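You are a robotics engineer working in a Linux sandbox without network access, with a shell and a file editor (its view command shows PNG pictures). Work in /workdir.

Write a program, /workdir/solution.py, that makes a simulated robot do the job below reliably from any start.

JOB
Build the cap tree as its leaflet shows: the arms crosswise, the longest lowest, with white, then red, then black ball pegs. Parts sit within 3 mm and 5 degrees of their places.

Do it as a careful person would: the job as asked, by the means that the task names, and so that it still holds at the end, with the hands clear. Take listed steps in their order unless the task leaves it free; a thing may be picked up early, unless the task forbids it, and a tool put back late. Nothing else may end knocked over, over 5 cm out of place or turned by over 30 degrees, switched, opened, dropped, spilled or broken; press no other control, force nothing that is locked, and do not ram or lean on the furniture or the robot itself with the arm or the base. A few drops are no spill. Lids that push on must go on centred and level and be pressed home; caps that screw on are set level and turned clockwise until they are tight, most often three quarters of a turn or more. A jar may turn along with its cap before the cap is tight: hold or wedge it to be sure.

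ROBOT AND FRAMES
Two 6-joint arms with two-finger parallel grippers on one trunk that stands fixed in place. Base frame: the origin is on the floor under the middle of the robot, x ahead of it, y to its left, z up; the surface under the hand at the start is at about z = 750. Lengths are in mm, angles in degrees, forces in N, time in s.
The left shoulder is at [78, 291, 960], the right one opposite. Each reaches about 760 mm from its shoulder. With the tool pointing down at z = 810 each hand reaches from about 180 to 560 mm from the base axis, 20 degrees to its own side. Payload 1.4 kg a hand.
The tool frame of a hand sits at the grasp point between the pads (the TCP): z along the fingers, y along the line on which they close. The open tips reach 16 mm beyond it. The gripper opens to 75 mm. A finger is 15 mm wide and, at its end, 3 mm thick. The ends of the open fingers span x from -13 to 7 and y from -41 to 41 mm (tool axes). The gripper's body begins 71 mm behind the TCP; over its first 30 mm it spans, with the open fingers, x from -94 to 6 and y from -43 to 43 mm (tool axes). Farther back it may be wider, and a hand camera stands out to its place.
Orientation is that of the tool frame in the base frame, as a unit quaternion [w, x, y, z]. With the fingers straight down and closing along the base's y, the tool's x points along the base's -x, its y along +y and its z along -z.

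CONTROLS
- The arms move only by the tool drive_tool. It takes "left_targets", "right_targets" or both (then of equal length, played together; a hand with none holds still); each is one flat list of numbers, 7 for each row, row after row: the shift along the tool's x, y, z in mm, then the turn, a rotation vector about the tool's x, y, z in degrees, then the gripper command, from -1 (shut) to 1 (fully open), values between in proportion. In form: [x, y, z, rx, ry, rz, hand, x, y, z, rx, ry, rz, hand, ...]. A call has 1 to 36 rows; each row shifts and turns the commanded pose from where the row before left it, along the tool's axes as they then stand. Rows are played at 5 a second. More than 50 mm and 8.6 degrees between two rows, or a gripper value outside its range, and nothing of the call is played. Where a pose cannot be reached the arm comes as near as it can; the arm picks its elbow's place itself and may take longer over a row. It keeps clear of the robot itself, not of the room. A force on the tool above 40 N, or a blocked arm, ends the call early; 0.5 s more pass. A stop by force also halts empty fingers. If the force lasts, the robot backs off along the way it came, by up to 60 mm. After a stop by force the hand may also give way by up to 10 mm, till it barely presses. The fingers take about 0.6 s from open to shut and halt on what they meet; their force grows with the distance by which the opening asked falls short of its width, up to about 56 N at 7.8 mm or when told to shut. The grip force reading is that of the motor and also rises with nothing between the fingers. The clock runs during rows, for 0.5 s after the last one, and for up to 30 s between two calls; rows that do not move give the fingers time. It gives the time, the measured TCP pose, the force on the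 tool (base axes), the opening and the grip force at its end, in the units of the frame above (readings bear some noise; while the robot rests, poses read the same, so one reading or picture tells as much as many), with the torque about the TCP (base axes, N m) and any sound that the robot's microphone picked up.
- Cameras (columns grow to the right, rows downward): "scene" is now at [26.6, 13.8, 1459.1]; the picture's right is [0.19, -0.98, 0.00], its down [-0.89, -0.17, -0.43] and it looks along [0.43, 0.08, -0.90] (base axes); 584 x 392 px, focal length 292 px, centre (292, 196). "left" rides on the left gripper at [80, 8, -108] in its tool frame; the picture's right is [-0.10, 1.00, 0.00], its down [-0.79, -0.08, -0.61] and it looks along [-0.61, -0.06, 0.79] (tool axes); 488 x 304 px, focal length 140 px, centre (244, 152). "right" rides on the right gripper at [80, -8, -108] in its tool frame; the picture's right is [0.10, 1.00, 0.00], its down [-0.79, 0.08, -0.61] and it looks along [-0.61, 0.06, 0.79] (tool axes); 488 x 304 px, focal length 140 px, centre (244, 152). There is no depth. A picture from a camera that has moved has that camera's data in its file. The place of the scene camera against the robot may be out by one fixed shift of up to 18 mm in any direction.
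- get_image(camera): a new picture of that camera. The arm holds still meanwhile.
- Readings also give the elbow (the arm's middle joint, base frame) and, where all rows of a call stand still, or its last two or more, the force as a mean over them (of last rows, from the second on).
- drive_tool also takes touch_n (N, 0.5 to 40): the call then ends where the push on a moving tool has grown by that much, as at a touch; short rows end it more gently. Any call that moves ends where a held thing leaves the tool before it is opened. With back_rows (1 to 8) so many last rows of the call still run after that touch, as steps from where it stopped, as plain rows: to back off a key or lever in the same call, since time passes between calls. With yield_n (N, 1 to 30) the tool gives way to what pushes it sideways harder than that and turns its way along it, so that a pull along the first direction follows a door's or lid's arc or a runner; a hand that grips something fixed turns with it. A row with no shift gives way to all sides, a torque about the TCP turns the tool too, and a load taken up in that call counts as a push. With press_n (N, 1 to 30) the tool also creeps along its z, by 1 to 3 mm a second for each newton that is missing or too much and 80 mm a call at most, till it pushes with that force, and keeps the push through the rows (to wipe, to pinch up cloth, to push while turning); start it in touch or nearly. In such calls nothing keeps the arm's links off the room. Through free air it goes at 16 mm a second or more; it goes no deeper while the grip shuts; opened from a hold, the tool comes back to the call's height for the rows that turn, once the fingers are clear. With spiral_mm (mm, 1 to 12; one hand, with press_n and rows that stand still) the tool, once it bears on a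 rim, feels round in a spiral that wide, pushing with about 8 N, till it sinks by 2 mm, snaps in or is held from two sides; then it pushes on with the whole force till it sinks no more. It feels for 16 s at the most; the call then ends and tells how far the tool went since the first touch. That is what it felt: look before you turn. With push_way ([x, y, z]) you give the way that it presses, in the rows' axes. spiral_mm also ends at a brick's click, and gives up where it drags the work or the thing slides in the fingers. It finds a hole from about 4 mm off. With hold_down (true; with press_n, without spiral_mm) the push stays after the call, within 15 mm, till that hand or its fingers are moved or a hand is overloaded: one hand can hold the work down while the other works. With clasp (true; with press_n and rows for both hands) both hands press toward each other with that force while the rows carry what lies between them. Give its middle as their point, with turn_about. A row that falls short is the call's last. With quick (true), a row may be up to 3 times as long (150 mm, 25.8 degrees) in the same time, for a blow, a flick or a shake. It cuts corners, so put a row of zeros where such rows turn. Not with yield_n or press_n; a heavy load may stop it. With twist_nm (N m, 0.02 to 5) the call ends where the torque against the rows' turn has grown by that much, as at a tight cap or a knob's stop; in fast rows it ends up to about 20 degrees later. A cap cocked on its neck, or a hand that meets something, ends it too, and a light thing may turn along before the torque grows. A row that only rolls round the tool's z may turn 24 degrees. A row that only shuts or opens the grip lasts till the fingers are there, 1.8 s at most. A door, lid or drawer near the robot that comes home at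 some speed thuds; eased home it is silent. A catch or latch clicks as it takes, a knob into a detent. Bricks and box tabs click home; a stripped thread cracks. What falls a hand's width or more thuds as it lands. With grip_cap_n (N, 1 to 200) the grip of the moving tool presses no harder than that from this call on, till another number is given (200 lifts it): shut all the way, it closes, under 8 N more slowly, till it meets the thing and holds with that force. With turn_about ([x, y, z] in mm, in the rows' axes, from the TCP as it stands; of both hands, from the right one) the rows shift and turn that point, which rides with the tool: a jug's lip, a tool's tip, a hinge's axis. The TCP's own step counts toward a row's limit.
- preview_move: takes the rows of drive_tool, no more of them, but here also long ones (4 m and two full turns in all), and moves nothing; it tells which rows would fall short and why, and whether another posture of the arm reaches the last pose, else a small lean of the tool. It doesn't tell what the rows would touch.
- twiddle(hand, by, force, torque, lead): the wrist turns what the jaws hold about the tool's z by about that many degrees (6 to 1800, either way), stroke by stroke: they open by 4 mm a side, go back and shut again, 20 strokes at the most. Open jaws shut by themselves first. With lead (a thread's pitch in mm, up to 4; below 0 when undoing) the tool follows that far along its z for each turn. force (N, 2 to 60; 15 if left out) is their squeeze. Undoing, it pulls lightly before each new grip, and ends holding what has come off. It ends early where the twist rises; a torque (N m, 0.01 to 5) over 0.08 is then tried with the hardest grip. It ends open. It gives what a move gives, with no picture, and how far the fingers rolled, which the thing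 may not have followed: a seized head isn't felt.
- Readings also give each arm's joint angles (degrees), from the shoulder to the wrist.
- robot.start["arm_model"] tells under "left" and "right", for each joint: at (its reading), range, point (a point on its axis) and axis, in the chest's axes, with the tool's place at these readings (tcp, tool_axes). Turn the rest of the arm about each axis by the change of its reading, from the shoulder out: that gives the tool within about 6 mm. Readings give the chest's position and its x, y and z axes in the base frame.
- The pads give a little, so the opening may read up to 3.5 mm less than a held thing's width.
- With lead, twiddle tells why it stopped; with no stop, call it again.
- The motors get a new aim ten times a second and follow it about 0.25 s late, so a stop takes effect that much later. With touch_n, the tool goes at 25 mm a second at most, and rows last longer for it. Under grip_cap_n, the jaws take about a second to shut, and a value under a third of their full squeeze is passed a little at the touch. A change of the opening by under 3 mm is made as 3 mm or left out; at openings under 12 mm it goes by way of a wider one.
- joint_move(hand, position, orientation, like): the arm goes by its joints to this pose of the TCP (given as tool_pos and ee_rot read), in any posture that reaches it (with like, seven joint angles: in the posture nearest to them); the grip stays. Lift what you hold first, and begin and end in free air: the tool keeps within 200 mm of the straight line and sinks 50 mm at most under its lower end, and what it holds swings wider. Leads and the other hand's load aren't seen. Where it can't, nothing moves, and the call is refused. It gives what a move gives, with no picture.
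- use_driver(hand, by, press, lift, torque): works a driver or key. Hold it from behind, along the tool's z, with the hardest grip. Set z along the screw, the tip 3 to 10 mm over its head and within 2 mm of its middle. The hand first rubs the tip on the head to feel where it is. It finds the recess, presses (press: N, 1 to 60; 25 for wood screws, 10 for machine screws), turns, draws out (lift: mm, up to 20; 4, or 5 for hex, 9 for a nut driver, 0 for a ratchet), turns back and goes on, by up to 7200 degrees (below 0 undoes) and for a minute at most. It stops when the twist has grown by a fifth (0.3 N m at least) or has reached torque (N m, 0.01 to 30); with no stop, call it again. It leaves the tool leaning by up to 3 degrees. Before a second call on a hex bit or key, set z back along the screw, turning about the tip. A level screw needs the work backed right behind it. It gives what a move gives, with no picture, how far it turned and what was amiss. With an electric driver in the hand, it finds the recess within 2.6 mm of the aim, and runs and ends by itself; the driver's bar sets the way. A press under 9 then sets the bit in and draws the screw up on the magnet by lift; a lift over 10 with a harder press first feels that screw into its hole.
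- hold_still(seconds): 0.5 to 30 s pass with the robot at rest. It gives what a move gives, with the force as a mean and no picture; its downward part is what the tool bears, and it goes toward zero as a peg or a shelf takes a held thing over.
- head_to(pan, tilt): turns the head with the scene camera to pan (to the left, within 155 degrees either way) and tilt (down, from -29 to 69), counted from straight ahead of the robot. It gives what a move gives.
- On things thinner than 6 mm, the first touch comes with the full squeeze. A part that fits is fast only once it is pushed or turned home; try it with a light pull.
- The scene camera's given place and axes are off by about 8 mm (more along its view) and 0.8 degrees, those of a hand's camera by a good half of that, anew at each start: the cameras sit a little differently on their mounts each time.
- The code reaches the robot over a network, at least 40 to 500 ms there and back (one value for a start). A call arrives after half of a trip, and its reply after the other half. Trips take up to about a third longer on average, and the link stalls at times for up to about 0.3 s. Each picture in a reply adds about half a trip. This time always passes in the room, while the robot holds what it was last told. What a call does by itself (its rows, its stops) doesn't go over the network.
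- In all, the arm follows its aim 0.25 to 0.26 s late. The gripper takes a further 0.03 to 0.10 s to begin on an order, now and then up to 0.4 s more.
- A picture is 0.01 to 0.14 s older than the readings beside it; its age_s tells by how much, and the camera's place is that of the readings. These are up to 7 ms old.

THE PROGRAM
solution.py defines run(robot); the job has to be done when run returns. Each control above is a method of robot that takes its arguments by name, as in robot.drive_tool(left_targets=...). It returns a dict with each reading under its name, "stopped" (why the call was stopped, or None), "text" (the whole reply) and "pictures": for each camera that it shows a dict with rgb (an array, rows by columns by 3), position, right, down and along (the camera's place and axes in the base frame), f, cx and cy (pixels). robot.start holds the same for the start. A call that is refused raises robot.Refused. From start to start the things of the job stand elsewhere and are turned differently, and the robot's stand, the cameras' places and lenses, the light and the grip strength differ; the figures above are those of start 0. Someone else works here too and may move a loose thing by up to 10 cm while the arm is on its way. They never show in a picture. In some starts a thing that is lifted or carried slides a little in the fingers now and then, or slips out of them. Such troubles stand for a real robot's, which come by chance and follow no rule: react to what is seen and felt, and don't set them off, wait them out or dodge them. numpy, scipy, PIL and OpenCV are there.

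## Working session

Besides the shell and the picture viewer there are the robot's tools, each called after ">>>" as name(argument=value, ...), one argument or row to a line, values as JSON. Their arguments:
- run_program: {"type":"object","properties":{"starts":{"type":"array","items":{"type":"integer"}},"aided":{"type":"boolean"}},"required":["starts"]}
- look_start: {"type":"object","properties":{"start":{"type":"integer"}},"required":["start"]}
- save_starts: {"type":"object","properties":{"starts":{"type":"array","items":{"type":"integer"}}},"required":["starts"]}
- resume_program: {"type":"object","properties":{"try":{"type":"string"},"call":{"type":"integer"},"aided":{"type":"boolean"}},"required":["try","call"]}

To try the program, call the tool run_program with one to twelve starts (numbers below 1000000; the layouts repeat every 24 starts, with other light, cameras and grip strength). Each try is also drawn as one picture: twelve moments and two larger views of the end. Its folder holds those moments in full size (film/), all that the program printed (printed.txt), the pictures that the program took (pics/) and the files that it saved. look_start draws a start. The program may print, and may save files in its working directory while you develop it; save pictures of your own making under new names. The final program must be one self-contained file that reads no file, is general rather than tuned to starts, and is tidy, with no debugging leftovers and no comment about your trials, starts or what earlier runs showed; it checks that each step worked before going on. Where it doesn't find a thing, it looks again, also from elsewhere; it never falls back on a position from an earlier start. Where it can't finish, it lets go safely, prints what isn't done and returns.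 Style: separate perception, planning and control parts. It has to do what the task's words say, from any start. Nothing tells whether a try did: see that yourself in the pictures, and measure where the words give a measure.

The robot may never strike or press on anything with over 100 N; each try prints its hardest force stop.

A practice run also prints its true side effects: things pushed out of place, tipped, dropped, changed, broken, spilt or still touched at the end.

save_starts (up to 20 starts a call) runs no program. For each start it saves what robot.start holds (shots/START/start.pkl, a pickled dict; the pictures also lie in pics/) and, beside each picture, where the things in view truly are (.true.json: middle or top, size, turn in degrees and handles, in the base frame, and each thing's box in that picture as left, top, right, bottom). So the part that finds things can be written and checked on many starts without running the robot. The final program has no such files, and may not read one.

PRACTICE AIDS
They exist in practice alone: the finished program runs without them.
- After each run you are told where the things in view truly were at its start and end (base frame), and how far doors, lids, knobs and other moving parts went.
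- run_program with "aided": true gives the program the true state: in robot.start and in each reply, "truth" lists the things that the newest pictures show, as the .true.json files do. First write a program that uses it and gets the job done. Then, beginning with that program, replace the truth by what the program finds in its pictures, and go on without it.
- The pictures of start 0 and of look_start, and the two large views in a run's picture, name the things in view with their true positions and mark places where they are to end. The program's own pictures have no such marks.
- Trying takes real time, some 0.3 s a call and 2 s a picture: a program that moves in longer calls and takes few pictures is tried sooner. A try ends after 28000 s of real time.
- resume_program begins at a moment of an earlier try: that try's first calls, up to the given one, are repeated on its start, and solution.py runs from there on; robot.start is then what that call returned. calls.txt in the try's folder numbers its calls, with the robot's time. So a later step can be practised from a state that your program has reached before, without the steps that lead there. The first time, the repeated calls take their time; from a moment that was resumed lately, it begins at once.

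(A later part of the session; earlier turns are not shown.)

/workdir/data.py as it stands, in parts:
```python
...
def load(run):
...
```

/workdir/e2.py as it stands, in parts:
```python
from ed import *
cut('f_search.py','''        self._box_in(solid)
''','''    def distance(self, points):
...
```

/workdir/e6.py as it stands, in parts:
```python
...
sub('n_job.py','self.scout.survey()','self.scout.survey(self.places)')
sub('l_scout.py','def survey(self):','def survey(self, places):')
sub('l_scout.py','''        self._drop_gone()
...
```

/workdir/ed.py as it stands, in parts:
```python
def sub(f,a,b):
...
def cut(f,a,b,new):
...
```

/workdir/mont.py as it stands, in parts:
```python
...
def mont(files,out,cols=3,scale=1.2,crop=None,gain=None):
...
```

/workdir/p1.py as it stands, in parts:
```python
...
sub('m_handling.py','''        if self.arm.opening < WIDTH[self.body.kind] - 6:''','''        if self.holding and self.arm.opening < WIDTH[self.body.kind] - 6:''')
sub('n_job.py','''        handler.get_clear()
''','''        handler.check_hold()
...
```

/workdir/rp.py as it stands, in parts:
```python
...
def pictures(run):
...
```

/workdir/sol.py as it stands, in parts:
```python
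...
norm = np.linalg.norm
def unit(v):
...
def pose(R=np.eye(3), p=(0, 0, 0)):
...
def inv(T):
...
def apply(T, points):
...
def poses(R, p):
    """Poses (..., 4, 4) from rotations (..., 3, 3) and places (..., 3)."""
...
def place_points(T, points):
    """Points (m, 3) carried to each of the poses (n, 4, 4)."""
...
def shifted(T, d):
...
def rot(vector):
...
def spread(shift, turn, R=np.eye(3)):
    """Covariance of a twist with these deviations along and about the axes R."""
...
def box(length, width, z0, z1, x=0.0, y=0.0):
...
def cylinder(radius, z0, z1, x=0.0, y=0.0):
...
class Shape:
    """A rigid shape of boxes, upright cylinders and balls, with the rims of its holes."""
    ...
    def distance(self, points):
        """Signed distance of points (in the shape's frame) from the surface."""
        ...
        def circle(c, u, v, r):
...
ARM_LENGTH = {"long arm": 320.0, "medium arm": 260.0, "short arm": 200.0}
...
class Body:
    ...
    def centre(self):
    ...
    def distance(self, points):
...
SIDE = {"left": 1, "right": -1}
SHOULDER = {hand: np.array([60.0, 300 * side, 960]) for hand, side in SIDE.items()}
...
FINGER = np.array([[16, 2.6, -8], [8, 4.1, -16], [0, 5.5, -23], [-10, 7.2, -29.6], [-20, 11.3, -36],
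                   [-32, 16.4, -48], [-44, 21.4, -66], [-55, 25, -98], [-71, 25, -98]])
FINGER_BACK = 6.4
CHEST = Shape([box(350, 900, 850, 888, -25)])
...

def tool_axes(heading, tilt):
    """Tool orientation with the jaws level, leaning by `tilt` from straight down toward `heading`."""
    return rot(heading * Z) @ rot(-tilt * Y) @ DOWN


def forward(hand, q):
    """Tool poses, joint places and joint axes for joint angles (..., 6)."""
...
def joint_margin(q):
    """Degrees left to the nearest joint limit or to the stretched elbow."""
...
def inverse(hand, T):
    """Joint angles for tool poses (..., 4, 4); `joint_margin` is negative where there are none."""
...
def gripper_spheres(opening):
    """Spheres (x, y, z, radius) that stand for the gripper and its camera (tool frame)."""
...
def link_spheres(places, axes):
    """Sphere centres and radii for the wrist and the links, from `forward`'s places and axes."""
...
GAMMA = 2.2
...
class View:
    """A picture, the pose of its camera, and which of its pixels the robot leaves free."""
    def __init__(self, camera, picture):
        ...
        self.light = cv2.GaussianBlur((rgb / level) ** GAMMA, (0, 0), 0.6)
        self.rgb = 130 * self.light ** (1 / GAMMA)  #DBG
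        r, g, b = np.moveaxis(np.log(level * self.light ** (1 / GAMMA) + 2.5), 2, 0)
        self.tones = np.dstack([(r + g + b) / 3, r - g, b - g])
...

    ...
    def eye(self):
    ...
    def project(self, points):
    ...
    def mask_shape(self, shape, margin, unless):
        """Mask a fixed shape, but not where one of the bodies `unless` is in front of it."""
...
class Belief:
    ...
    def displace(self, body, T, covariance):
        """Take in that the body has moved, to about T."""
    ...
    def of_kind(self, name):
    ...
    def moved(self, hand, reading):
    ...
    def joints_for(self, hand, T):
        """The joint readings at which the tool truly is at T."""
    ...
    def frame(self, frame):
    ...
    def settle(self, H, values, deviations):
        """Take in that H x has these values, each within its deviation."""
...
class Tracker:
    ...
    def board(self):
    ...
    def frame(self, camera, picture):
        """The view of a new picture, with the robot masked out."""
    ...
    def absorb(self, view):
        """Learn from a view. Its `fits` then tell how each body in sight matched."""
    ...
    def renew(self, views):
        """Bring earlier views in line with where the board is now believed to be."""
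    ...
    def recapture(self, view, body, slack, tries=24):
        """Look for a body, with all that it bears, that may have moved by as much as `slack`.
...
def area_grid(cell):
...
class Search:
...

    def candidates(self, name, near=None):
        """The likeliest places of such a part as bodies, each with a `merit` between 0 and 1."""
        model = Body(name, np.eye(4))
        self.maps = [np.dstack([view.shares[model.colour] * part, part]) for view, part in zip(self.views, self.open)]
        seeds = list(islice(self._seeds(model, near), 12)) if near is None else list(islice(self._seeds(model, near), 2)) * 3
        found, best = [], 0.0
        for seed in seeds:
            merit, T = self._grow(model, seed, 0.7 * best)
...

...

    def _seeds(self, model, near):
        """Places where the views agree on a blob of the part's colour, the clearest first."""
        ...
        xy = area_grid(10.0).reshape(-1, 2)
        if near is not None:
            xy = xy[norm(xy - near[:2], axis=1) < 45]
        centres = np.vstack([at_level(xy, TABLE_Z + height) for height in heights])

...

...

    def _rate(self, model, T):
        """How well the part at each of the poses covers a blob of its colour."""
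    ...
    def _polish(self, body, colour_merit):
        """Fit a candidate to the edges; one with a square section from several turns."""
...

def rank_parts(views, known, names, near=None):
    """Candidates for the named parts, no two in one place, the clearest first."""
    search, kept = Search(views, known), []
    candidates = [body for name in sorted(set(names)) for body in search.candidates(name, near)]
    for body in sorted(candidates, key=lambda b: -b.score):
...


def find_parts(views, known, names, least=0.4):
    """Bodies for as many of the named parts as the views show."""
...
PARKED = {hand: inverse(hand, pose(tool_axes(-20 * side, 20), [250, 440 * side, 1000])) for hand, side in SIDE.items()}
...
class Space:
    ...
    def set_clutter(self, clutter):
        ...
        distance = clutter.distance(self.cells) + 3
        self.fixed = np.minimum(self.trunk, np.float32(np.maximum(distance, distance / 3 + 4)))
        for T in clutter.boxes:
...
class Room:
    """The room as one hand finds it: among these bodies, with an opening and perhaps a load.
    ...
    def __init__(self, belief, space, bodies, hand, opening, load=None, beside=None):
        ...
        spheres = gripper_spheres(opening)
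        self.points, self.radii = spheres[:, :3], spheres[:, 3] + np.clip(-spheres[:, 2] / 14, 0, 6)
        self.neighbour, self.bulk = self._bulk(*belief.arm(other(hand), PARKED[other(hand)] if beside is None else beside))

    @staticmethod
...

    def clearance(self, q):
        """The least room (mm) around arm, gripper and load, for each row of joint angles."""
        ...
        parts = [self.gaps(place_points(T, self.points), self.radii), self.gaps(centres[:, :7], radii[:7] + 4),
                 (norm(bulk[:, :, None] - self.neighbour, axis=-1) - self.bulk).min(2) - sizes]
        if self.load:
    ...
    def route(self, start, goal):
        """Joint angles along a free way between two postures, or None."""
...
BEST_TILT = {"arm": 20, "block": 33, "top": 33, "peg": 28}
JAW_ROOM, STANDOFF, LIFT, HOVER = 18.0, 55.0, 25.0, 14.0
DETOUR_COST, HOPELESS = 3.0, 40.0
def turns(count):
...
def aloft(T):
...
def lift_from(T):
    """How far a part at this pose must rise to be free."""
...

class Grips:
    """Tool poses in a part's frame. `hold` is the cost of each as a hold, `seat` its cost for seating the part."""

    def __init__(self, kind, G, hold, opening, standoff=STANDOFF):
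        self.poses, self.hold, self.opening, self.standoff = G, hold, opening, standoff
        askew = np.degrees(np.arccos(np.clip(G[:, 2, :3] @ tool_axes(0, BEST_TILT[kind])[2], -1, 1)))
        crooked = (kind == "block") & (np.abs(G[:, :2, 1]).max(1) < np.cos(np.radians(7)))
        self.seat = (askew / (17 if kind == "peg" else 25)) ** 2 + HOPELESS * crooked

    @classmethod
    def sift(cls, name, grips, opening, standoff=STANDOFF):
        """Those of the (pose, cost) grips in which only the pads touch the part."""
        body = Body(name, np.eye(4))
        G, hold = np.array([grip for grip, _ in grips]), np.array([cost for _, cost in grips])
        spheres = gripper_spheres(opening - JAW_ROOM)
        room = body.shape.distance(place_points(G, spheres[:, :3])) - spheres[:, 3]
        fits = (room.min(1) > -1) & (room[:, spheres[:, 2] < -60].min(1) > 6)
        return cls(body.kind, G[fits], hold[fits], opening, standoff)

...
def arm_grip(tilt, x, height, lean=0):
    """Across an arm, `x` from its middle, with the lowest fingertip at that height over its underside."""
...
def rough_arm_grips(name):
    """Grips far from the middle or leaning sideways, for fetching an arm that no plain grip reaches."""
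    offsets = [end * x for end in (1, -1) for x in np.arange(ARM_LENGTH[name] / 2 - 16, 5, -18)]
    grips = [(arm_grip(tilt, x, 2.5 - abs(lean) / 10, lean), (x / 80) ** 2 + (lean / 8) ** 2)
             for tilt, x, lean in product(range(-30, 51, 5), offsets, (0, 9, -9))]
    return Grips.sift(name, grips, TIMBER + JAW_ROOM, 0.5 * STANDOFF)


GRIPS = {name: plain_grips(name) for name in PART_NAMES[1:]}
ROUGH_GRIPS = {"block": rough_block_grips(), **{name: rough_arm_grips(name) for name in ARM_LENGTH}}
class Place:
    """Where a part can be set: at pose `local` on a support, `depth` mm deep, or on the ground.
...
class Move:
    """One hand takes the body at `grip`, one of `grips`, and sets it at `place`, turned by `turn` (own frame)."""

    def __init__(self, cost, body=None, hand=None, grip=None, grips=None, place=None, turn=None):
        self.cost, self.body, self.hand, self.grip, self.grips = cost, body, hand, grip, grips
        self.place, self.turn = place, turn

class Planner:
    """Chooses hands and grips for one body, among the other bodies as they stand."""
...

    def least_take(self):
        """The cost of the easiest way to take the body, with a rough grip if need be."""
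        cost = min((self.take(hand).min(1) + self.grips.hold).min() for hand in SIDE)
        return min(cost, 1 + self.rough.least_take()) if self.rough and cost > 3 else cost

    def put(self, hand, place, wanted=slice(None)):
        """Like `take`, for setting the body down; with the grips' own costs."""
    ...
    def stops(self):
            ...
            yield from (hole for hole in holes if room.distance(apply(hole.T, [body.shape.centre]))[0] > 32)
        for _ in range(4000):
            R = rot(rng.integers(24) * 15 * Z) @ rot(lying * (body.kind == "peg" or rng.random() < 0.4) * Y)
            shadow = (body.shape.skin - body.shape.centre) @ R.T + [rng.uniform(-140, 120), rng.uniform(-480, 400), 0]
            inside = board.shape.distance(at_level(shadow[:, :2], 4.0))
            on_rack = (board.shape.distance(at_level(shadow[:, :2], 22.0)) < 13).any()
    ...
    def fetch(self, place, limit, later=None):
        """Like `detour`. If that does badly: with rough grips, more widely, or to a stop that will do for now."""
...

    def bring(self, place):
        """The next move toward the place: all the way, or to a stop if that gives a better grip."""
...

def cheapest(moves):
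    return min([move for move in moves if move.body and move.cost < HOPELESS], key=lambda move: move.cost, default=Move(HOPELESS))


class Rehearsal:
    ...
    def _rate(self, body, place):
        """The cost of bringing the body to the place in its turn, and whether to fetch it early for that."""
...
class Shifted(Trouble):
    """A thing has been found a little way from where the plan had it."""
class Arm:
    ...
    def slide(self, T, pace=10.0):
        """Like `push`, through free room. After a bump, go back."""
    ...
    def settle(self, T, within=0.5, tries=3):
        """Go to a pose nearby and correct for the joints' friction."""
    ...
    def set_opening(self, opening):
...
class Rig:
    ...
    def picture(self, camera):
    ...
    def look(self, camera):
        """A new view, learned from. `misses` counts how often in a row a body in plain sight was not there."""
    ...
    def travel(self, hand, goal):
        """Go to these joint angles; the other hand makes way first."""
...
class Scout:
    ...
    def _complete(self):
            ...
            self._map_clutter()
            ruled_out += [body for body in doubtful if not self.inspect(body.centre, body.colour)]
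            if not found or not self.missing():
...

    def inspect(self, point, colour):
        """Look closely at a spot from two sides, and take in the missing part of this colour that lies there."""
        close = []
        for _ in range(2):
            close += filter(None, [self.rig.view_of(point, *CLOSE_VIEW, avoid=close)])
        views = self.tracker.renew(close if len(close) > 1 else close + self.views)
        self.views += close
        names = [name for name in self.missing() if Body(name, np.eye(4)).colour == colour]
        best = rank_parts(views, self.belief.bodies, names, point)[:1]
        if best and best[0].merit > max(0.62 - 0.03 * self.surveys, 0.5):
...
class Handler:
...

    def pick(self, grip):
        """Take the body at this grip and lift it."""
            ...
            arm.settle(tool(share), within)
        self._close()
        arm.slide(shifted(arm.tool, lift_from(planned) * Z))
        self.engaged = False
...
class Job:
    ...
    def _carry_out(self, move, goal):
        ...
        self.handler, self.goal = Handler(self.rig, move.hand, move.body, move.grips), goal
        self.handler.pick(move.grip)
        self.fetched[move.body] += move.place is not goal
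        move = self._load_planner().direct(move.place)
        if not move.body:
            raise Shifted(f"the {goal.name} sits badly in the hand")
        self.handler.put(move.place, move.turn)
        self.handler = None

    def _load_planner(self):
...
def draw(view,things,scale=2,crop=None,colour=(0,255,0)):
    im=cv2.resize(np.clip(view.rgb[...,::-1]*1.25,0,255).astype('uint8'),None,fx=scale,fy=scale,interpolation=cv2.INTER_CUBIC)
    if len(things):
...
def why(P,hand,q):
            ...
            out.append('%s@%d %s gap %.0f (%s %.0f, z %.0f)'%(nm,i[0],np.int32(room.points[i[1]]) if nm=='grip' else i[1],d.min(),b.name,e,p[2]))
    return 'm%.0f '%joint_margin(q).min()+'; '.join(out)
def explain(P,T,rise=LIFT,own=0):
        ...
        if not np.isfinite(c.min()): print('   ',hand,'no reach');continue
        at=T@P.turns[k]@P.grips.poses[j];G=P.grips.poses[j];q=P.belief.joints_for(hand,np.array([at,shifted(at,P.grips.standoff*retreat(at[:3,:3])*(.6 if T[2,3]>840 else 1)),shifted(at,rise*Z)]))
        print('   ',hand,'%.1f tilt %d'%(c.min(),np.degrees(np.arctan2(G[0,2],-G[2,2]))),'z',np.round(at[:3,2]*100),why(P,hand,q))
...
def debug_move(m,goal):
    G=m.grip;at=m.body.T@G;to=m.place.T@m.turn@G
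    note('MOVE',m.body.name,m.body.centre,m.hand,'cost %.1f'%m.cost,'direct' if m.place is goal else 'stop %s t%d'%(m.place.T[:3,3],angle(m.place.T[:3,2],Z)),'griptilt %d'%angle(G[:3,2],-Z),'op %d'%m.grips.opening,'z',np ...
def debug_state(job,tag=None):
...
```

```bash
cd /workdir; cat > t24.py <<'E'
from sol import *
import pickle,re
from scipy.optimize import minimize
import sys
g=gripper_spheres(float(sys.argv[1]));D=[]
for f in('018','019'):
  for tag,aims,text in pickle.load(open('runs/%s_start29/prev.pkl'%f,'rb')):
    m=re.search(r'row (\d+): ([^;]*);',text)
    if m and ('body' not in m[2] or m[1]=='1'): continue
    for T,h in ([(aims[int(m[1])-1],True)] if m else [(aims[-1],False),(aims[-8],False)]):
        q=inverse('left',T);_,pl,ax=forward('left',q);c,r=link_spheres(pl,ax)
        D.append((h,np.vstack([apply(T,g[:,:3]),c[:3]])))
hit=np.array([d[0] for d in D]);Pts=np.array([d[1] for d in D]);R=np.r_[g[:,3],45,38,40]
grp=np.r_[np.where(g[:,2]>-70,0,np.where(g[:,0]>70,1,np.where(g[:,0]>0,2,np.where(g[:,2]>-90,3,4)))),5,5,5]
def gaps(v):
    y,z0,z1,rs,zs,xs=v[:6]
    plate=Shape([box(400,2*y,z0,z1,-50)]);sh=Shape([cylinder(rs,z1,zs,xs,300)]);nk=Shape([cylinder(42,z1,1500,10)])
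    return np.stack([s.distance(Pts)-R-v[6:][grp] for s in(plate,sh,nk)],1)
def cost(v):
    d=gaps(v).min((1,2));e=np.where(hit,d+1.5,np.minimum(d,0));return np.log(1+(e/4)**2).sum()
v=minimize(cost,[450,800,852,62,1010,60,15,5,0,10,5,5],method='Powell').x;print(v,cost(v))
G=gaps(v);d=G.min((1,2));w=G.min(2).argmin(1);k=G.min(1).argmin(1)
for a in range(3):
    for b,nm in enumerate('finger camera bracket body barrel wrist'.split()):
        s=hit&(w==a)&(grp[k]==b)
        if s.any(): print('plate shoulder neck'.split()[a],nm,s.sum(),np.percentile(d[s],[0,10,50,90,100]))
print('free',np.percentile(d[~hit],[0,5,25,50]))
E
python3 t24.py 75 & python3 t24.py 51; wait
```

```text
[422.5 793.7 847.   48.  982.1  62.6  13.5   6.    5.2 -50.8   9.4 -29.3] 820.1079860684388
plate finger 336 [-12.6  -3.8  -1.3   1.8  20.3]
plate camera 120 [-17.1  -7.3  -1.1   3.2   7.6]
plate bracket 3 [-5.  -3.9  0.5  2.3  2.7]
plate barrel 22 [-5.  -3.2  2.2 23.2 39.5]
plate wrist 1 [41.9 41.9 41.9 41.9 41.9]
shoulder finger 49 [-24.4  -8.   -1.6   4.5  26.1]
shoulder camera 59 [-33.5 -13.8   0.1   8.6  20.6]
neck finger 5 [-52.9 -48.4 -33.2 -28.3 -27.4]
neck camera 1 [-4.9 -4.9 -4.9 -4.9 -4.9]
free [-64.  -42.8 -14.1   5.4]
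[422.9 801.5 842.1  50.9 978.8  58.8  23.6   8.4   7.3   9.8   9.9 -28.8] 1003.8070255162144
plate finger 341 [-14.5  -9.1  -0.8   3.3  16.5]
plate camera 119 [-19.8  -6.   -0.7   4.1   8.9]
plate bracket 4 [-5.  -4.  -0.7  0.4  0.4]
plate body 2 [-11.8 -10.5  -5.5  -0.5   0.8]
plate barrel 20 [-4.6 -2.8  2.7 24.2 38.7]
plate wrist 1 [45.4 45.4 45.4 45.4 45.4]
shoulder finger 46 [-22.3 -11.   -0.7   3.4  18. ]
shoulder camera 57 [-35.  -15.3  -0.6   8.1  21.4]
neck finger 5 [-59.2 -54.3 -45.1 -30.9 -30.4]
neck camera 1 [-7.4 -7.4 -7.4 -7.4 -7.4]
free [-75.4 -48.8 -17.9   4.3]
```

```bash
cd /workdir; cat > t25.py <<'E'
from rs import *
from mont import mont
P=pictures('017_start29');ims=[]
A=Shape([box(350,900,850,888,-25)]);Bx=Shape([box(300,850,800,850,0)])
for n in (0,3,6,10,11,2):
    c,p=picture(P[n]);v=View(c,p);im=cv2.resize(np.clip(v.rgb[...,::-1]*2.2,0,255).astype('uint8'),(976,608))
    sc=np.array([976,608])/v.free.shape[::-1]
    for S,col in((A,(0,0,255)),(Bx,(0,255,0))):
        H=S.hulls[0]
        for i in range(8):
            for j in range(i):
                if (np.abs(H[i]-H[j])>1).sum()==1:
                    uv,d=v.project(np.linspace(H[i],H[j],80))
                    for u in uv[d>20]*sc:
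                        if abs(u).max()<2000: cv2.circle(im,tuple(int(x) for x in u),2,col,-1)
    ims.append(im)
mont(ims,'v/a.png',3,.5,gain=1)
E
python3 t25.py
```

```text
(no output)
```

View /workdir/v/a.png

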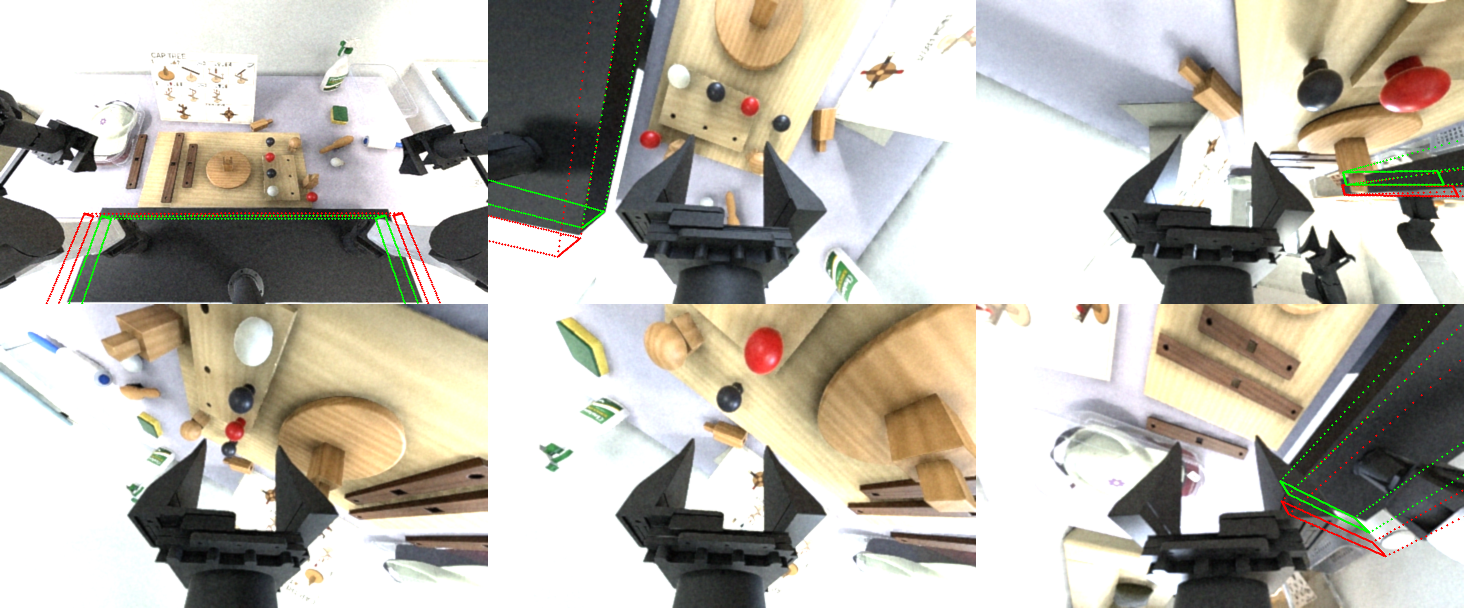

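```bash
cd /workdir; cp -r src old/src_ctx6; cat ed.py; grep -n "TRUNK\|CHEST\|retreat(\|standoff" src/*.py dbg.py | cut -c1-170; sed -n 75,295p src/a_geometry.py | grep -n "def \|^class \|^[A-Z_, ]* = "
```

```text
def sub(f,a,b):
    f=f if '/' in f or f=='dbg.py' else 'src/'+f
    s=open(f).read();assert s.count(a)==1,(f,a,s.count(a));open(f,'w').write(s.replace(a,b))
def cut(f,a,b,new):
    f=f if '/' in f or f=='dbg.py' else 'src/'+f
    s=open(f).read();i=s.index(a);j=s.index(b,i) if b else len(s);open(f,'w').write(s[:i]+new+s[j:])
src/b_robot.py:17:CHEST = Shape([box(350, 900, 850, 888, -25)])
src/b_robot.py:18:TRUNK = Shape(CHEST.solids + [cylinder(42, 888, 1500, 10)]
src/e_tracking.py:114:        view.mask_shape(CHEST, 10, [body for body in self.belief.bodies if body.kind != "board"])
src/g_room.py:22:        self.fixed = self.trunk = np.float32(TRUNK.distance(self.cells) - 4)
src/h_plans.py:31:def retreat(R):
src/h_plans.py:40:    def __init__(self, kind, G, hold, opening, standoff=STANDOFF):
src/h_plans.py:41:        self.poses, self.hold, self.opening, self.standoff = G, hold, opening, standoff
src/h_plans.py:47:    def sift(cls, name, grips, opening, standoff=STANDOFF):
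src/h_plans.py:54:        return cls(body.kind, G[fits], hold[fits], opening, standoff)
src/h_plans.py:59:    return Grips(body.kind, inv(body.local)[None], np.zeros(1), grips.opening, grips.standoff)
src/h_plans.py:189:        stations[:, :, 1, :3, 3] += self.grips.standoff * retreat(at[..., :3, :3]) * (0.6 if aloft(T) else 1)
src/m_handling.py:33:            return shifted(T, share * self.grips.standoff * (0.6 if aloft(body.T) else 1) * retreat(T[:3, :3]))
src/m_handling.py:230:        way = Z * 35 if self.holding else self.grips.standoff * retreat(T[:3, :3])
dbg.py:40:        at=T@P.turns[k]@P.grips.poses[j];G=P.grips.poses[j];q=P.belief.joints_for(hand,np.array([at,shifted(at,P.grips.standoff*retreat(at[:3,:3])*(.6 if T[2,3]
4:def angle(a, b):
8:def turn_onto(a, b):
13:def twist(d, pivot):
15:    R = rot(d[3:])
19:def gap_between(A, B, pivot):
21:    D = B @ inv(A)
25:def carry_over(lever):
27:    M = np.eye(6)
32:def spread(shift, turn, R=np.eye(3)):
34:    A = np.kron(np.eye(2), R)
38:def box(length, width, z0, z1, x=0.0, y=0.0):
42:def cylinder(radius, z0, z1, x=0.0, y=0.0):
46:def ball(radius, z):
50:def tray(length, width, radius, z0, z1):
56:def ring(count, z=0.0):
62:CORNERS = {"box": np.array(list(product((1.0, -1.0), repeat=3))), "cylinder": np.vstack([ring(16, 1), ring(16, -1)]),
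66:class Shape:
69:    def __init__(self, solids, rims=(), centre=None):
79:    def distance(self, points):
94:    def blocks(self, points, eye, shrink=0.4):
114:    def outline(self, eye, step):
118:        def line(a, b):
125:        def circle(c, u, v, r):
152:    def _skin(self, step):
175:TABLE_Z, BOARD_Z = 750.0, 758.0
176:TIMBER, ARM_THICK, TENON, TENON_LENGTH, SOCKET = 33.8, 14.0, 15.8, 32.0, 17.0
177:PIN_LENGTH, HOLE_RADIUS, HOLE_INSET = 13.0, 5.5, 16.0
178:ARM_LENGTH = {"long arm": 320.0, "medium arm": 260.0, "short arm": 200.0}
179:RACK_HOLES = [(x, y) for x in (-125.0, -53.0, 19.0) for y in (-165.0, -240.0)]
182:def arm_shape(length):
187:SHAPES = {name: arm_shape(length) for name, length in ARM_LENGTH.items()}
197:class Body:
200:    def __init__(self, name, T):
207:    def centre(self):
211:    def axis(self):
215:    def solid(self):
218:    def distance(self, points):
```

```bash
cd /workdir; cat > x1.py <<'E'
from ed import *
cut('b_robot.py','CHEST = Shape','\n\ndef tool_axes','''CHEST = Shape([box(350, 850, 800, 850, -25)])
TRUNK = Shape([box(350, 850, 700, 850, -25), cylinder(42, 850, 1500, 10)]
              + [cylinder(55, 850, 995, *SHOULDER[hand][:2]) for hand in SIDE])
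''')
sub('e_tracking.py','mask_shape(CHEST, 10,','mask_shape(CHEST, 18,')
sub('g_room.py','''        self.fixed = self.trunk = np.float32(TRUNK.distance(self.cells) - 4)
''','''        self.fixed = np.full(self.cells.shape[:3], 200, np.float32)
''')
sub('g_room.py','np.minimum(self.trunk, np.float32(np.maximum(distance, distance / 3 + 4)))','np.float32(np.maximum(distance, distance / 3 + 4))')
sub('g_room.py','''spheres[:, 3] + np.clip(-spheres[:, 2] / 14, 0, 6)
''','''spheres[:, 3] + np.clip(-spheres[:, 2] / 14, 0, 6)
        self.guard = spheres[:, 3] + np.where(spheres[:, 2] > -70, 20, 9)
''')
sub('g_room.py','''    def clearance(self, q):''','''    def _off_the_trunk(self, q):
        """Room to the zone that the robot keeps free round its trunk, which goes by the joints' readings."""
        T, places, axes = forward(self.hand, q)
        centres, radii = link_spheres(places, axes)
        skin = apply(self.load[1], self.load[0].skin[::6]) if self.load else np.zeros((0, 3))
        points = np.concatenate([place_points(T, np.vstack([self.points, skin])), centres[:, :7]], 1)
        distance, near = np.full(points.shape[:2], 200.0), points[..., 0] < 230
        distance[near] = TRUNK.distance(points[near])
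        return 3 * (distance - np.r_[self.guard, np.full(len(skin), 15), radii[:7] + 4])

    def clearance(self, q):''')
sub('g_room.py','''.min(2) - sizes]''','''.min(2) - sizes, self._off_the_trunk(q)]''')
cut('h_plans.py','def retreat(R):','    @classmethod','''class Grips:
    """Tool poses in a part's frame. `hold` is the cost of each as a hold, `seat` its cost for seating the part.

    The open hand comes and goes along its fingers and upward, or if `steep` a short way straight up.
    """

    def __init__(self, kind, G, hold, opening, steep=False):
        self.poses, self.hold, self.opening, self.steep = G, hold, opening, steep
        askew = np.degrees(np.arccos(np.clip(G[:, 2, :3] @ tool_axes(0, BEST_TILT[kind])[2], -1, 1)))
        crooked = (kind == "block") & (np.abs(G[:, :2, 1]).max(1) < np.cos(np.radians(7)))
        self.seat = (askew / (17 if kind == "peg" else 25)) ** 2 + HOPELESS * crooked

    def retreat(self, tools, T):
        """The step back from the part at pose T, for tool poses (..., 4, 4)."""
        way = Z - (0 if self.steep else 2) * tools[..., :3, 2]
        return way / norm(way, axis=-1, keepdims=True) * STANDOFF * (0.6 if self.steep or aloft(T) else 1)

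''')
sub('h_plans.py','def sift(cls, name, grips, opening, standoff=STANDOFF)','def sift(cls, name, grips, opening, steep=False)')
sub('h_plans.py','hold[fits], opening, standoff)','hold[fits], opening, steep)')
sub('h_plans.py','grips.opening, grips.standoff)','grips.opening, grips.steep)')
sub('h_plans.py','TIMBER + JAW_ROOM, 0.5 * STANDOFF)','TIMBER + JAW_ROOM, steep=True)')
sub('h_plans.py','/ 2 - 16, 5, -18)]','/ 2 - 12, 5, -9)]')
sub('h_plans.py','self.grips.standoff * retreat(at[..., :3, :3]) * (0.6 if aloft(T) else 1)','self.grips.retreat(at, T)')
sub('m_handling.py','share * self.grips.standoff * (0.6 if aloft(body.T) else 1) * retreat(T[:3, :3]))','share * self.grips.retreat(T, body.T))')
sub('m_handling.py','self.grips.standoff * retreat(T[:3, :3])','self.grips.retreat(T, np.eye(4))')
sub('dbg.py','P.grips.standoff*retreat(at[:3,:3])*(.6 if T[2,3]>840 else 1)','P.grips.retreat(at,T)')
sub('dbg.py',"    return 'm%.0f '%joint_margin(q).min()+","    return 'm%.0f trunk %s '%(joint_margin(q).min(),np.int32(room._off_the_trunk(q).min(1)))+")
sub('h_plans.py','''        for _ in range(4000):
            R = rot(rng.integers(24) * 15 * Z) @ rot(lying * (body.kind == "peg" or rng.random() < 0.4) * Y)
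            shadow = (body.shape.skin - body.shape.centre) @ R.T + [rng.uniform(-140, 120), rng.uniform(-480, 400), 0]
''','''        here = inv(board.T) @ body.T
        for k in range(4000):
            heading, spot = rng.integers(24) * 15, rng.uniform([-140, -480], [120, 400])
            if body.kind == "arm" and k % 3 == 0:
                heading = np.degrees(np.arctan2(here[1, 0], here[0, 0])) + rng.normal(0, 8)
                spot = rng.normal(here[:2, 3], 70)
            R = rot(heading * Z) @ rot(lying * (body.kind == "peg" or rng.random() < 0.4) * Y)
            shadow = (body.shape.skin - body.shape.centre) @ R.T + [*spot, 0]
''')
# identification
sub('f_search.py','''    def candidates(self, name, near=None):
        """The likeliest places of such a part as bodies, each with a `merit` between 0 and 1."""
''','''    def candidates(self, name, suspect=None):
        """The likeliest places of such a part, or those near a suspect, as bodies with a `merit` between 0 and 1."""
''')
cut('f_search.py','        seeds = list(islice(self._seeds(model, near), 12))','        for seed in seeds:','''        seeds = list(islice(self._seeds(model, suspect), 2 if suspect else 12)) * (3 if suspect else 1)
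        found, best = [], 0.0
        if suspect and suspect.name == name:
            found.append((self._rate(model, self._polish(suspect, 0).T[None])[0], suspect.T))
''')
sub('f_search.py','def _seeds(self, model, near):','def _seeds(self, model, suspect):')
sub('f_search.py','''        if near is not None:
            xy = xy[norm(xy - near[:2], axis=1) < 45]''','''        if suspect:
            xy = xy[norm(xy - suspect.centre[:2], axis=1) < 45]''')
sub('f_search.py','def rank_parts(views, known, names, near=None):','def rank_parts(views, known, names, suspect=None):')
sub('f_search.py','search.candidates(name, near)]','search.candidates(name, suspect)]')
sub('l_scout.py','self.inspect(body.centre, body.colour)]','self._inspect(body)]')
sub('l_scout.py','''    def inspect(self, point, colour):
        """Look closely at a spot from two sides, and take in the missing part of this colour that lies there."""''','''    def _inspect(self, suspect):
        """Look closely at a candidate from two sides, and take in the missing part that lies there, if any."""''')
sub('l_scout.py','view_of(point, *CLOSE_VIEW','view_of(suspect.centre, *CLOSE_VIEW')
sub('l_scout.py','.colour == colour]','.colour == suspect.colour]')
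sub('l_scout.py','names, point)[:1]','names, suspect)[:1]')
sub('c_vision.py','''        self.rgb = 130 * self.light ** (1 / GAMMA)  #DBG
''','')
sub('dbg.py','view.rgb[...,::-1]*1.25','130*view.light[...,::-1]**(1/GAMMA)*1.25')
E
python3 x1.py; grep -n "inspect" src/*.py; python3 build.py; python3 lint.py sol.py | tail -5
cat > t21.py <<'E'
from rs import *
sol.note=print
B,tr,views,view,take=survey('017_start14')
F=find_parts(tr.renew(views),B.bodies,missing(B))
for b in F:
    if b.merit>.75: take(b)
for k in range(5,9): tr.absorb(view(k))
close=[tr.absorb(view(k)) for k in (9,10)]
rank_parts(tr.renew(close),B.bodies,['block','top'],[b for b in F if b.centre[0]>650][0])
close=[tr.absorb(view(k)) for k in (11,12)]
rank_parts(tr.renew(close),B.bodies,['block','top'],[b for b in F if b.name=='top'][0])
E
cat > t22.py <<'E'
from sol import *
import time
B,C,S,places=load_state('runs/017_start29/statet56.pkl')
b=B.of_kind('medium arm')[0];pl=places[4]
for h in SIDE: B.moved(h,forward(h,PARKED[h])[0])
P=Planner(B,S,B.bodies,b).rough;t=time.time()
tk=P.take('left');c=tk.min(1)+P.grips.hold;print(len(c),time.time()-t)
for j in np.argsort(c)[:6]:
    k=tk[j].argmin();G=P.grips.poses[j];at=b.T@P.turns[k]@G
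    qq=B.joints_for('left',np.array([at,shifted(at,P.grips.retreat(at,b.T)),shifted(at,25*Z)]))
    print('%.1f'%c[j],at[:3,3],at[:3,2]*100,why(P,'left',qq))
P=Planner(B,S,B.bodies,b);t=time.time();m=P.bring(pl);print(m.cost,m.place.T[:3,3],time.time()-t)
T=b.T@m.grip;q=B.joints_for(m.hand,shifted(T,m.grips.retreat(T,b.T)));room=Room(B,S,P.others+[b],m.hand,m.grips.opening);t=time.time()
path=room.route(PARKED[m.hand],q);print('  in',T[:3,3],T[:3,2]*10,None if path is None else (len(path),room.clearance(path).min()),'%.1fs'%(time.time()-t))
if path is not None: print(forward('left',path)[0][::3,:3,3])
room=Room(B,S,P.others,m.hand,34,(b.shape,inv(m.grip)));t=time.time()
path=room.route(B.joints_for(m.hand,shifted(T,LIFT*Z)),B.joints_for(m.hand,shifted(m.place.T@m.turn@m.grip,(m.place.depth+30)*Z)));print('  out',None if path is None else (len(path),room.clearance(path).min()),'%.1fs'%(time.time()-t))
E
export OMP_NUM_THREADS=1; python3 t21.py > o1.txt & python3 t22.py; wait; cat o1.txt | tail -2
```

```text
src/l_scout.py:114:        """Take in the parts that are plain to see, and inspect the doubtful candidates."""
src/l_scout.py:123:            ruled_out += [body for body in doubtful if not self._inspect(body)]
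src/l_scout.py:128:    def _inspect(self, suspect):
attr? room.min 1582
attr? room.argmax 2352
attr? (share * place).sum 660
1287 0.1090078353881836
61.9 [316.8 413.8 770.9] [ 70.2  14.5 -69.7] m9 trunk [-21 -21 -21] grip@0 [-55  36 -44] gap -14 (board 101, z 846)
63.6 [325.8 414.4 770.3] [ 76.1  13.9 -63.3] m7 trunk [1 1 1] grip@0 [-55  36 -44] gap -22 (board 100, z 845)
68.1 [316.7 416.  767.9] [ 70.9   3.4 -70.4] m13 trunk [-23 -23 -23] grip@0 [-69  38 -63] gap -19 (board 119, z 861)
73.8 [325.6 416.5 767.3] [ 76.8   3.9 -64. ] m11 trunk [0 0 0] grip@2 [-55  36 -44] gap -25 (board 122, z 862)
80.4 [316.5 418.3 770.8] [ 71.6  -7.6 -69.4] m18 trunk [-25 -25 -25] grip@0 [-85  38 -63] gap -26 (board 137, z 868)
80.4 [316.8 413.9 770.2] [ 76.1  13.9 -63.3] m6 trunk [-25 -25 -25] grip@0 [-55  36 -44] gap 1 (board 100, z 845)
   cands block(681,115,786 t56) 0.75 0.79 71;
   cands top(573,-272,772 t80) 0.73 0.80 47;Traceback (most recent call last):
  File "/workdir/t22.py", line 12, in <module>
    P=Planner(B,S,B.bodies,b);t=time.time();m=P.bring(pl);print(m.cost,m.place.T[:3,3],time.time()-t)
                                                                       ^^^^^^^^^
AttributeError: 'NoneType' object has no attribute 'T'
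```

```bash
cd /workdir; cat > t26.py <<'E'
from sol import *
B,C,S,places=load_state('runs/017_start29/statet56.pkl')
b=B.of_kind('medium arm')[0]
for h in SIDE: B.moved(h,forward(h,PARKED[h])[0])
room=Room(B,S,[x for x in B.bodies if x is not b],'left',52)
T=b.T if b.T[0,0]>0 else b.T@pose(rot(180*Z))
for yaw in (0,-5,-10,-15,-20,10,20):
    best=[]
    for x,t,l in product(range(-126,-40,5),range(-10,56,5),(-10,-5,0,5,10)):
        G=arm_grip(t,0,2.5-abs(l)/10,l);G=pose(rot(yaw*Z),[x,0,0])@G;best.append((x,t,l,T@G))
    at=np.array([k[3] for k in best]);c=np.min([np.minimum(room.clearance(B.joints_for('left',shift)),3*joint_margin(B.joints_for('left',shift))) for shift in (at,at+pose(np.zeros((3,3)),[0,0,30])-np.diag([0,0,0,1]))],0)
    for j in np.argsort(-c)[:3]: print(yaw,best[j][:3],'%.1f'%c[j],why(type('P',(),dict(rooms={'left':room},others=[x for x in B.bodies if x is not b])),'left',B.joints_for('left',at[j:j+1])))
E
python3 t26.py
```

```text
0 (-66, 50, 10) -14.5 m7 trunk [-4] grip@0 [-55  36 -44] gap -14 (board 100, z 846)
0 (-66, 50, -5) -17.2 m13 trunk [-7] grip@0 [-85  38 -63] gap -17 (board 133, z 871)
0 (-71, 45, 10) -17.6 m9 trunk [-15] grip@0 [-55  36 -44] gap -18 (board 100, z 846)
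-5 (-66, 50, 10) -19.4 m7 trunk [-6] grip@0 [-55  36 -44] gap -19 (board 100, z 846)
-5 (-71, 50, 10) -21.0 m6 trunk [-20] grip@0 [-55  36 -44] gap -5 (board 100, z 846)
-5 (-71, 50, 5) -21.2 m9 trunk [-21] grip@0 [-55  36 -44] gap -13 (board 102, z 842)
-10 (-71, 50, 0) -21.8 m14 trunk [-21] grip@0 [-55  36 -44] gap -22 (board 104, z 837)
-10 (-71, 50, 5) -23.3 m11 trunk [-23] grip@0 [-55  36 -44] gap -20 (board 102, z 842)
-10 (-66, 50, 10) -24.0 m9 trunk [-9] grip@0 [-55  36 -44] gap -24 (board 100, z 846)
-15 (-121, 35, -10) -4.0 m26 trunk [-3] grip@0 [-85  38 -63] gap -1 (board 127, z 864)
-15 (-126, 35, -10) -4.9 m26 trunk [-4] grip@0 [ 5 27 14] gap 3 (board 70, z 752)
-15 (-111, 40, -10) -6.2 m25 trunk [-5] grip@0 [-85  38 -63] gap -3 (board 130, z 866)
-20 (-106, 45, 0) 7.1 m17 trunk [8] grip@0 [-85  38 -63] gap 7 (board 123, z 872)
-20 (-111, 45, 0) 6.8 m16 trunk [7] grip@0 [ 5 27 14] gap 8 (board 69, z 754)
-20 (-106, 50, -5) 6.4 m19 trunk [15] grip@0 [ 5 27 14] gap 6 (board 69, z 753)
10 (-71, 50, 10) -4.3 m5 trunk [-3] grip@0 [  88   -8 -118] gap -4 (board -1, z 777)
10 (-66, 50, -5) -5.4 m10 trunk [5] grip@0 [-85  38 -63] gap -5 (board 133, z 871)
10 (-71, 50, 5) -5.7 m6 trunk [-5] grip@0 [  88   -8 -118] gap -5 (board -1, z 777)
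20 (-76, 45, 10) 5.9 m9 trunk [15] grip@0 [-55  36 -44] gap 6 (board 101, z 846)
20 (-76, 45, 5) 4.7 m9 trunk [11] grip@0 [-85  38 -63] gap 5 (board 128, z 877)
20 (-81, 40, 10) 4.2 m12 trunk [9] grip@0 [-85  38 -63] gap 4 (board 126, z 880)
```

```bash
cd /workdir; cat > x1.py <<'E'
from ed import *
sub('h_plans.py','''GRIPS = {name: plain_grips''','''def pushing_grips(name):
    """Poses of the shut fingers, flat side on, just behind an arm's end."""
    tips = np.array([[FINGER_BACK, 0, FINGER[0, 0]], [FINGER[0, 2], 0, FINGER[0, 0]]])
    grips = []
    for heading, tilt in product((90, -90), range(-30, 46, 5)):
        ends = tips @ tool_axes(heading, tilt).T
        place = [-ARM_LENGTH[name] / 2 - 5 - PUSH_GAP, -ends[:, 1].mean(), 3.5 - ends[:, 2].min()]
        grips.append(pose(tool_axes(heading, tilt), place))
    return Grips("arm", np.array(grips), np.zeros(len(grips)), 0.0, steep=True)


GRIPS = {name: plain_grips''')
sub('h_plans.py','JAW_ROOM, STANDOFF, LIFT, HOVER = 18.0, 55.0, 25.0, 14.0','JAW_ROOM, STANDOFF, LIFT, HOVER, PUSH_GAP = 18.0, 55.0, 25.0, 14.0, 8.0')
sub('h_plans.py','''    def least_take(self):
        """The cost of the easiest way to take the body, with a rough grip if need be."""
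        cost = min((self.take(hand).min(1) + self.grips.hold).min() for hand in SIDE)
        return min(cost, 1 + self.rough.least_take()) if''','''    def least_take(self, T=None):
        """The cost of the easiest way to take the body, with a rough grip if need be."""
        cost = min((self.take(hand, T).min(1) + self.grips.hold).min() for hand in SIDE)
        return min(cost, 1 + self.rough.least_take(T)) if''')
cut('h_plans.py','    def bring(self, place):','\n\ndef cheapest','''    def shove(self):
        """The best push along an arm's length, to where a grip reaches it."""
        body, board, moves = self.body, self.rooms["left"].board, []
        pusher = Planner(self.belief, self.space, self.others, body, pushing_grips(body.name))
        for k, turn in enumerate(self.turns):
            for length in range(30, 101, 10):
                T = body.T @ pose(p=length * turn[:3, 0])
                skin, stop = apply(T, body.shape.skin), Place(body.name, board, inv(board.T) @ T)
                if min(self.rooms["left"].distance(skin).min(), board.distance(skin + 5 * Z).min() + 4) < 4:
                    break
                for hand in SIDE if stop.local[0, 3] > -120 else ():
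                    cost = (pusher.take(hand) + pusher.take(hand, T))[:, k] + length / 50 + 2 * DETOUR_COST
                    if cost.min() < HOPELESS:
                        grip = turn @ pusher.grips.poses[cost.argmin()]
                        moves.append(Move(cost.min() + self.least_take(T), body, hand, grip, pusher.grips, stop))
        return cheapest(moves)

    def bring(self, place):
        """The next move toward the place: all the way, or to a stop if that gives a better grip."""
        direct = self.direct(place)
        best = cheapest([direct, self.fetch(place, direct.cost - 1)])
        return cheapest([best, self.shove()]) if self.body.kind == "arm" and best.cost > 11 else best
''')
sub('h_plans.py','''    """One hand takes the body at `grip`, one of `grips`, and sets it at `place`, turned by `turn` (own frame)."""
''','''    """One hand takes the body at `grip`, one of `grips`, and sets it at `place`, turned by `turn` (own frame).

    Without a turn, the hand pushes it there.
    """
''')
cut('m_handling.py','    def pick(self, grip):','        self._close()','''    def _reach(self, grip):
        """Bring the hand to this grip on the body, by sight."""
        body, planned = self.body, self.body.T

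        def tool(share):
            T = body.T @ grip
            return shifted(T, share * self.grips.retreat(T, body.T))

        self.target = tool(0)
        self.arm.set_opening(self.grips.opening)
        self.rig.travel(self.hand, self.belief.joints_for(self.hand, tool(1)))
        for share, within in ((0.4, 1.5), (0, 0.5)):
            self._confirm(planned)
            self.engaged = True
            self.arm.settle(tool(share), within)

    def shove(self, grip, place):
        """Push the body along the ground to the place, and see where it has got to."""
        arm, body = self.arm, self.body
        self._reach(grip)
        slack = spread((5, 6, 0.3), (0.3, 0.3, 4), body.T[:3, :3])
        way = place.T[:3, 3] - body.T[:3, 3]
        self.belief.displace(body, place.T, slack)
        arm.slide(shifted(arm.tool, way + PUSH_GAP * unit(way)), 5.0)
        arm.slide(shifted(arm.tool, -PUSH_GAP * unit(way)))
        self.get_clear()
        self.tracker.recapture(self.rig.look(self.hand), body, 4 * slack)
        debug_body(self.rig, "shoved", body)  #DBG

    def pick(self, grip):
        """Take the body at this grip and lift it."""
        arm, body = self.arm, self.body
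        self._reach(grip)
''')
sub('m_handling.py','lift_from(planned)','lift_from(body.T)')
sub('n_job.py','''        self.handler.pick(move.grip)
        self.fetched[move.body] += move.place is not goal
        move = self._load_planner().direct(move.place)
        if not move.body:
            raise Shifted(f"the {goal.name} sits badly in the hand")
        self.handler.put(move.place, move.turn)
        self.handler = None
''','''        if move.turn is None:
            self.handler.shove(move.grip, move.place)
        else:
            self.handler.pick(move.grip)
            self.fetched[move.body] += move.place is not goal
            move = self._load_planner().direct(move.place)
            if not move.body:
                raise Shifted(f"the {goal.name} sits badly in the hand")
            self.handler.put(move.place, move.turn)
        self.handler = None
''')
sub('dbg.py','to=m.place.T@m.turn@G','to=m.place.T@(np.eye(4) if m.turn is None else m.turn)@G')
sub('dbg.py',"'direct' if m.place is goal else","'SHOVE'*(m.turn is None)+'direct' if m.place is goal else 'SHOVE '*(m.turn is None)+")
E
python3 x1.py; python3 build.py; cat > t22.py <<'E'
from sol import *
import time,sys
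B,C,S,places=load_state(sys.argv[1])
b=B.of_kind('medium arm')[0];pl=places[4]
for h in SIDE: B.moved(h,forward(h,PARKED[h])[0])
for it in range(3):
    P=Planner(B,S,B.bodies,b);t=time.time();m=P.bring(pl);print(m.cost,m.turn is None,b.T[:3,3],m.place.T[:3,3],'%.0fs'%(time.time()-t))
    T=b.T@m.grip;q=B.joints_for(m.hand,shifted(T,m.grips.retreat(T,b.T)));room=Room(B,S,P.others+[b],m.hand,m.grips.opening);t=time.time()
    path=room.route(PARKED[m.hand],q);print('  in',T[:3,3],T[:3,2]*10,None if path is None else (len(path),room.clearance(path).min()),'%.1fs'%(time.time()-t))
    if m.place is pl: break
    B.displace(b,m.place.T,spread(1,1))
E
python3 t22.py runs/017_start29/statet56.pkl
```

```text
Traceback (most recent call last):
  File "/workdir/t22.py", line 7, in <module>
    P=Planner(B,S,B.bodies,b);t=time.time();m=P.bring(pl);print(m.cost,m.turn is None,b.T[:3,3],m.place.T[:3,3],'%.0fs'%(time.time()-t))
                                                                                                ^^^^^^^^^
AttributeError: 'NoneType' object has no attribute 'T'
```

```bash
cd /workdir; cat > t26.py <<'E'
from sol import *
B,C,S,places=load_state('runs/017_start29/statet56.pkl')
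b=B.of_kind('medium arm')[0]
for h in SIDE: B.moved(h,forward(h,PARKED[h])[0])
P=Planner(B,S,B.bodies,b);pu=Planner(B,S,P.others,b,pushing_grips(b.name));board=B.bodies[0]
explain(pu,b.T);print(pu.take('left').T)
for L in (30,50,70,90):
    T=b.T@pose(p=L*X*-np.sign(b.T[0,0]));skin=apply(T,b.shape.skin)
    print(L,P.rooms['left'].distance(skin).min(),board.distance(skin+5*Z).min(),pu.take('left',T).min(0),P.least_take(T));explain(P.rough,T)
E
python3 t26.py
```

```text
    left 0.0 tilt 0 z [  3. -51. -86.] m35 trunk [166 173 170] 
    right no reach
[[ 212.5   60.9  258.1  340.6  381.8  400.4  404.9  535.5  552.   577.4  619.9  638.4  853.1    inf    inf    inf    inf    inf    inf 1044.5 1018.   987.9  891.9  811.5  708.   553.2  437.3  406.7  386.5  321.6  172.8  161. ]
 [   0.     0.     0.     0.     0.     0.     0.     0.     0.     0.     0.     0.     0.     0.1    0.1    0.1    0.     0.     0.     0.     0.     0.2    0.7    2.9    3.9    inf    inf    inf    inf    inf    inf    inf]]
30 5.3208547 26.646396097606782 [4.9 0. ] 26.11475594655796
    left 21.7 tilt 10 z [ 19. -16. -97.] m34 trunk [-9 85 61] grip@0 [-85  38 -63] gap 0 (board 115, z 841)
    right no reach
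50 6.208229 25.31958335010404 [4.4 0. ] 4.59468937547706
    left 1.4 tilt 0 z [   0.   -1. -100.] m32 trunk [ 24 123  99] grip@0 [ 5 27 14] gap 5 (board 68, z 753)
    right no reach
70 7.095604 23.99277060260141 [ 4.1 22.4] 3.909942457990361
    left 0.8 tilt -5 z [  -8.   -2. -100.] m32 trunk [47 71 70] grip@0 [-6 27 14] gap 6 (board 68, z 753)
    right no reach
90 7.9829783 23.56789788072901 [  3.8 318.9] 3.293170367985722
    left 0.6 tilt -10 z [-17.  -2. -99.] m34 trunk [38 38 38] grip@0 [-6 27 14] gap 6 (board 67, z 753)
    right no reach
```

```bash
cd /workdir; cat >> t26.py <<'E'
for j in (0,1,2,3,30,31):
    at=b.T@pu.turns[0]@pu.grips.poses[j];print(at[:3,3],at[:3,2]*100,why(pu,'left',B.joints_for('left',np.array([at,shifted(at,33*Z)]))))
h=(C.field<0).sum(2)*8;g=area_grid(8.);ix=(g[:,0,0]>440)&(g[:,0,0]<580);iy=(g[0,:,1]>380)&(g[0,:,1]<480);print(g[0,iy,1]);print(np.c_[g[ix,0,0],h[ix][:,iy]].astype(int));print(C.boxes[0][:3,3],b.T[:3,3])
E
python3 t26.py | tail -28
```

```text
90 7.9829783 23.56789788072901 [  3.8 318.9] 3.293170367985722
    left 0.6 tilt -10 z [-17.  -2. -99.] m34 trunk [38 38 38] grip@0 [-6 27 14] gap 6 (board 67, z 753)
    right no reach
[532.7 422.1 771.8] [ -2.7  48.8 -87.3] m23 trunk [402 402] grip@1 [ 5  1 14] gap 3 (board 76, z 795); link@0 1 gap -49 (board 111, z 900)
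[532.6 423.3 771.9] [ -2.2  41.  -91.2] m23 trunk [402 402] grip@0 [  88    8 -118] gap -21 (board 158, z 916); link@0 1 gap -11 (board 121, z 911)
[532.5 424.7 771.7] [ -1.7  32.9 -94.4] m22 trunk [402 402] grip@0 [  88    8 -118] gap -55 (board 163, z 912); link@0 1 gap 5 (board 129, z 920)
[532.4 426.  771.5] [ -1.2  24.6 -96.9] m22 trunk [402 402] grip@0 [  88   -8 -118] gap -64 (board 166, z 907)
[532.9 418.5 770.4] [ -3.6  63.1 -77.5] m23 trunk [402 402] grip@1 [-39  -8 -32] gap -43 (board 104, z 853)
[533.  417.5 769.9] [ -4.   69.6 -71.6] m23 trunk [402 402] grip@0 [-55 -10 -44] gap -42 (board 89, z 840)
[384. 392. 400. 408. 416. 424. 432. 440. 448. 456. 464. 472.]
[[444   0   0   0   0   0   0   0   0   0   0   0 224]
 [452   0   0   0   0   0   0   0   0   0   0   0 208]
 [460   0   0   0   0   0   0   0   0   0   0   0 192]
 [468   0   0   0   0   0   0   0   0   0   0   0 184]
 [476   0   0   0   0   0   0   0   0   0   0   0 176]
 [484   0   0   0   0   0   0   0   0   0   0   0 168]
 [492   0   0   0   0   0   0   0   0   0   0   0 160]
 [500   0   0   0   0   0   0   0   0   0   0   0 128]
 [508   0   0   0   0   0   0   0   0   0   0   0 112]
 [516   0   0   0   0   0   0   0   0   0   0   0 112]
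 [524   0   0   0   0   0   0   0   0   0   0   0  96]
 [532   0   0   0   0   0   0   0   0   0   0   0  88]
 [540   0   0   0   0   0   0   0   0   0   0   0  72]
 [548   0   0   0   0   0   0   0   0   0   0   0  64]
 [556   0   0   0   0   0   0   0   0   0   0   0  48]
 [564   0   0   0   0   0   0   0   0   0   0   0  32]
 [572   0   0   0   0   0   0   0   0   0   0   0  16]]
[513. 542. 750.] [389.6 420.3 749.8]
```

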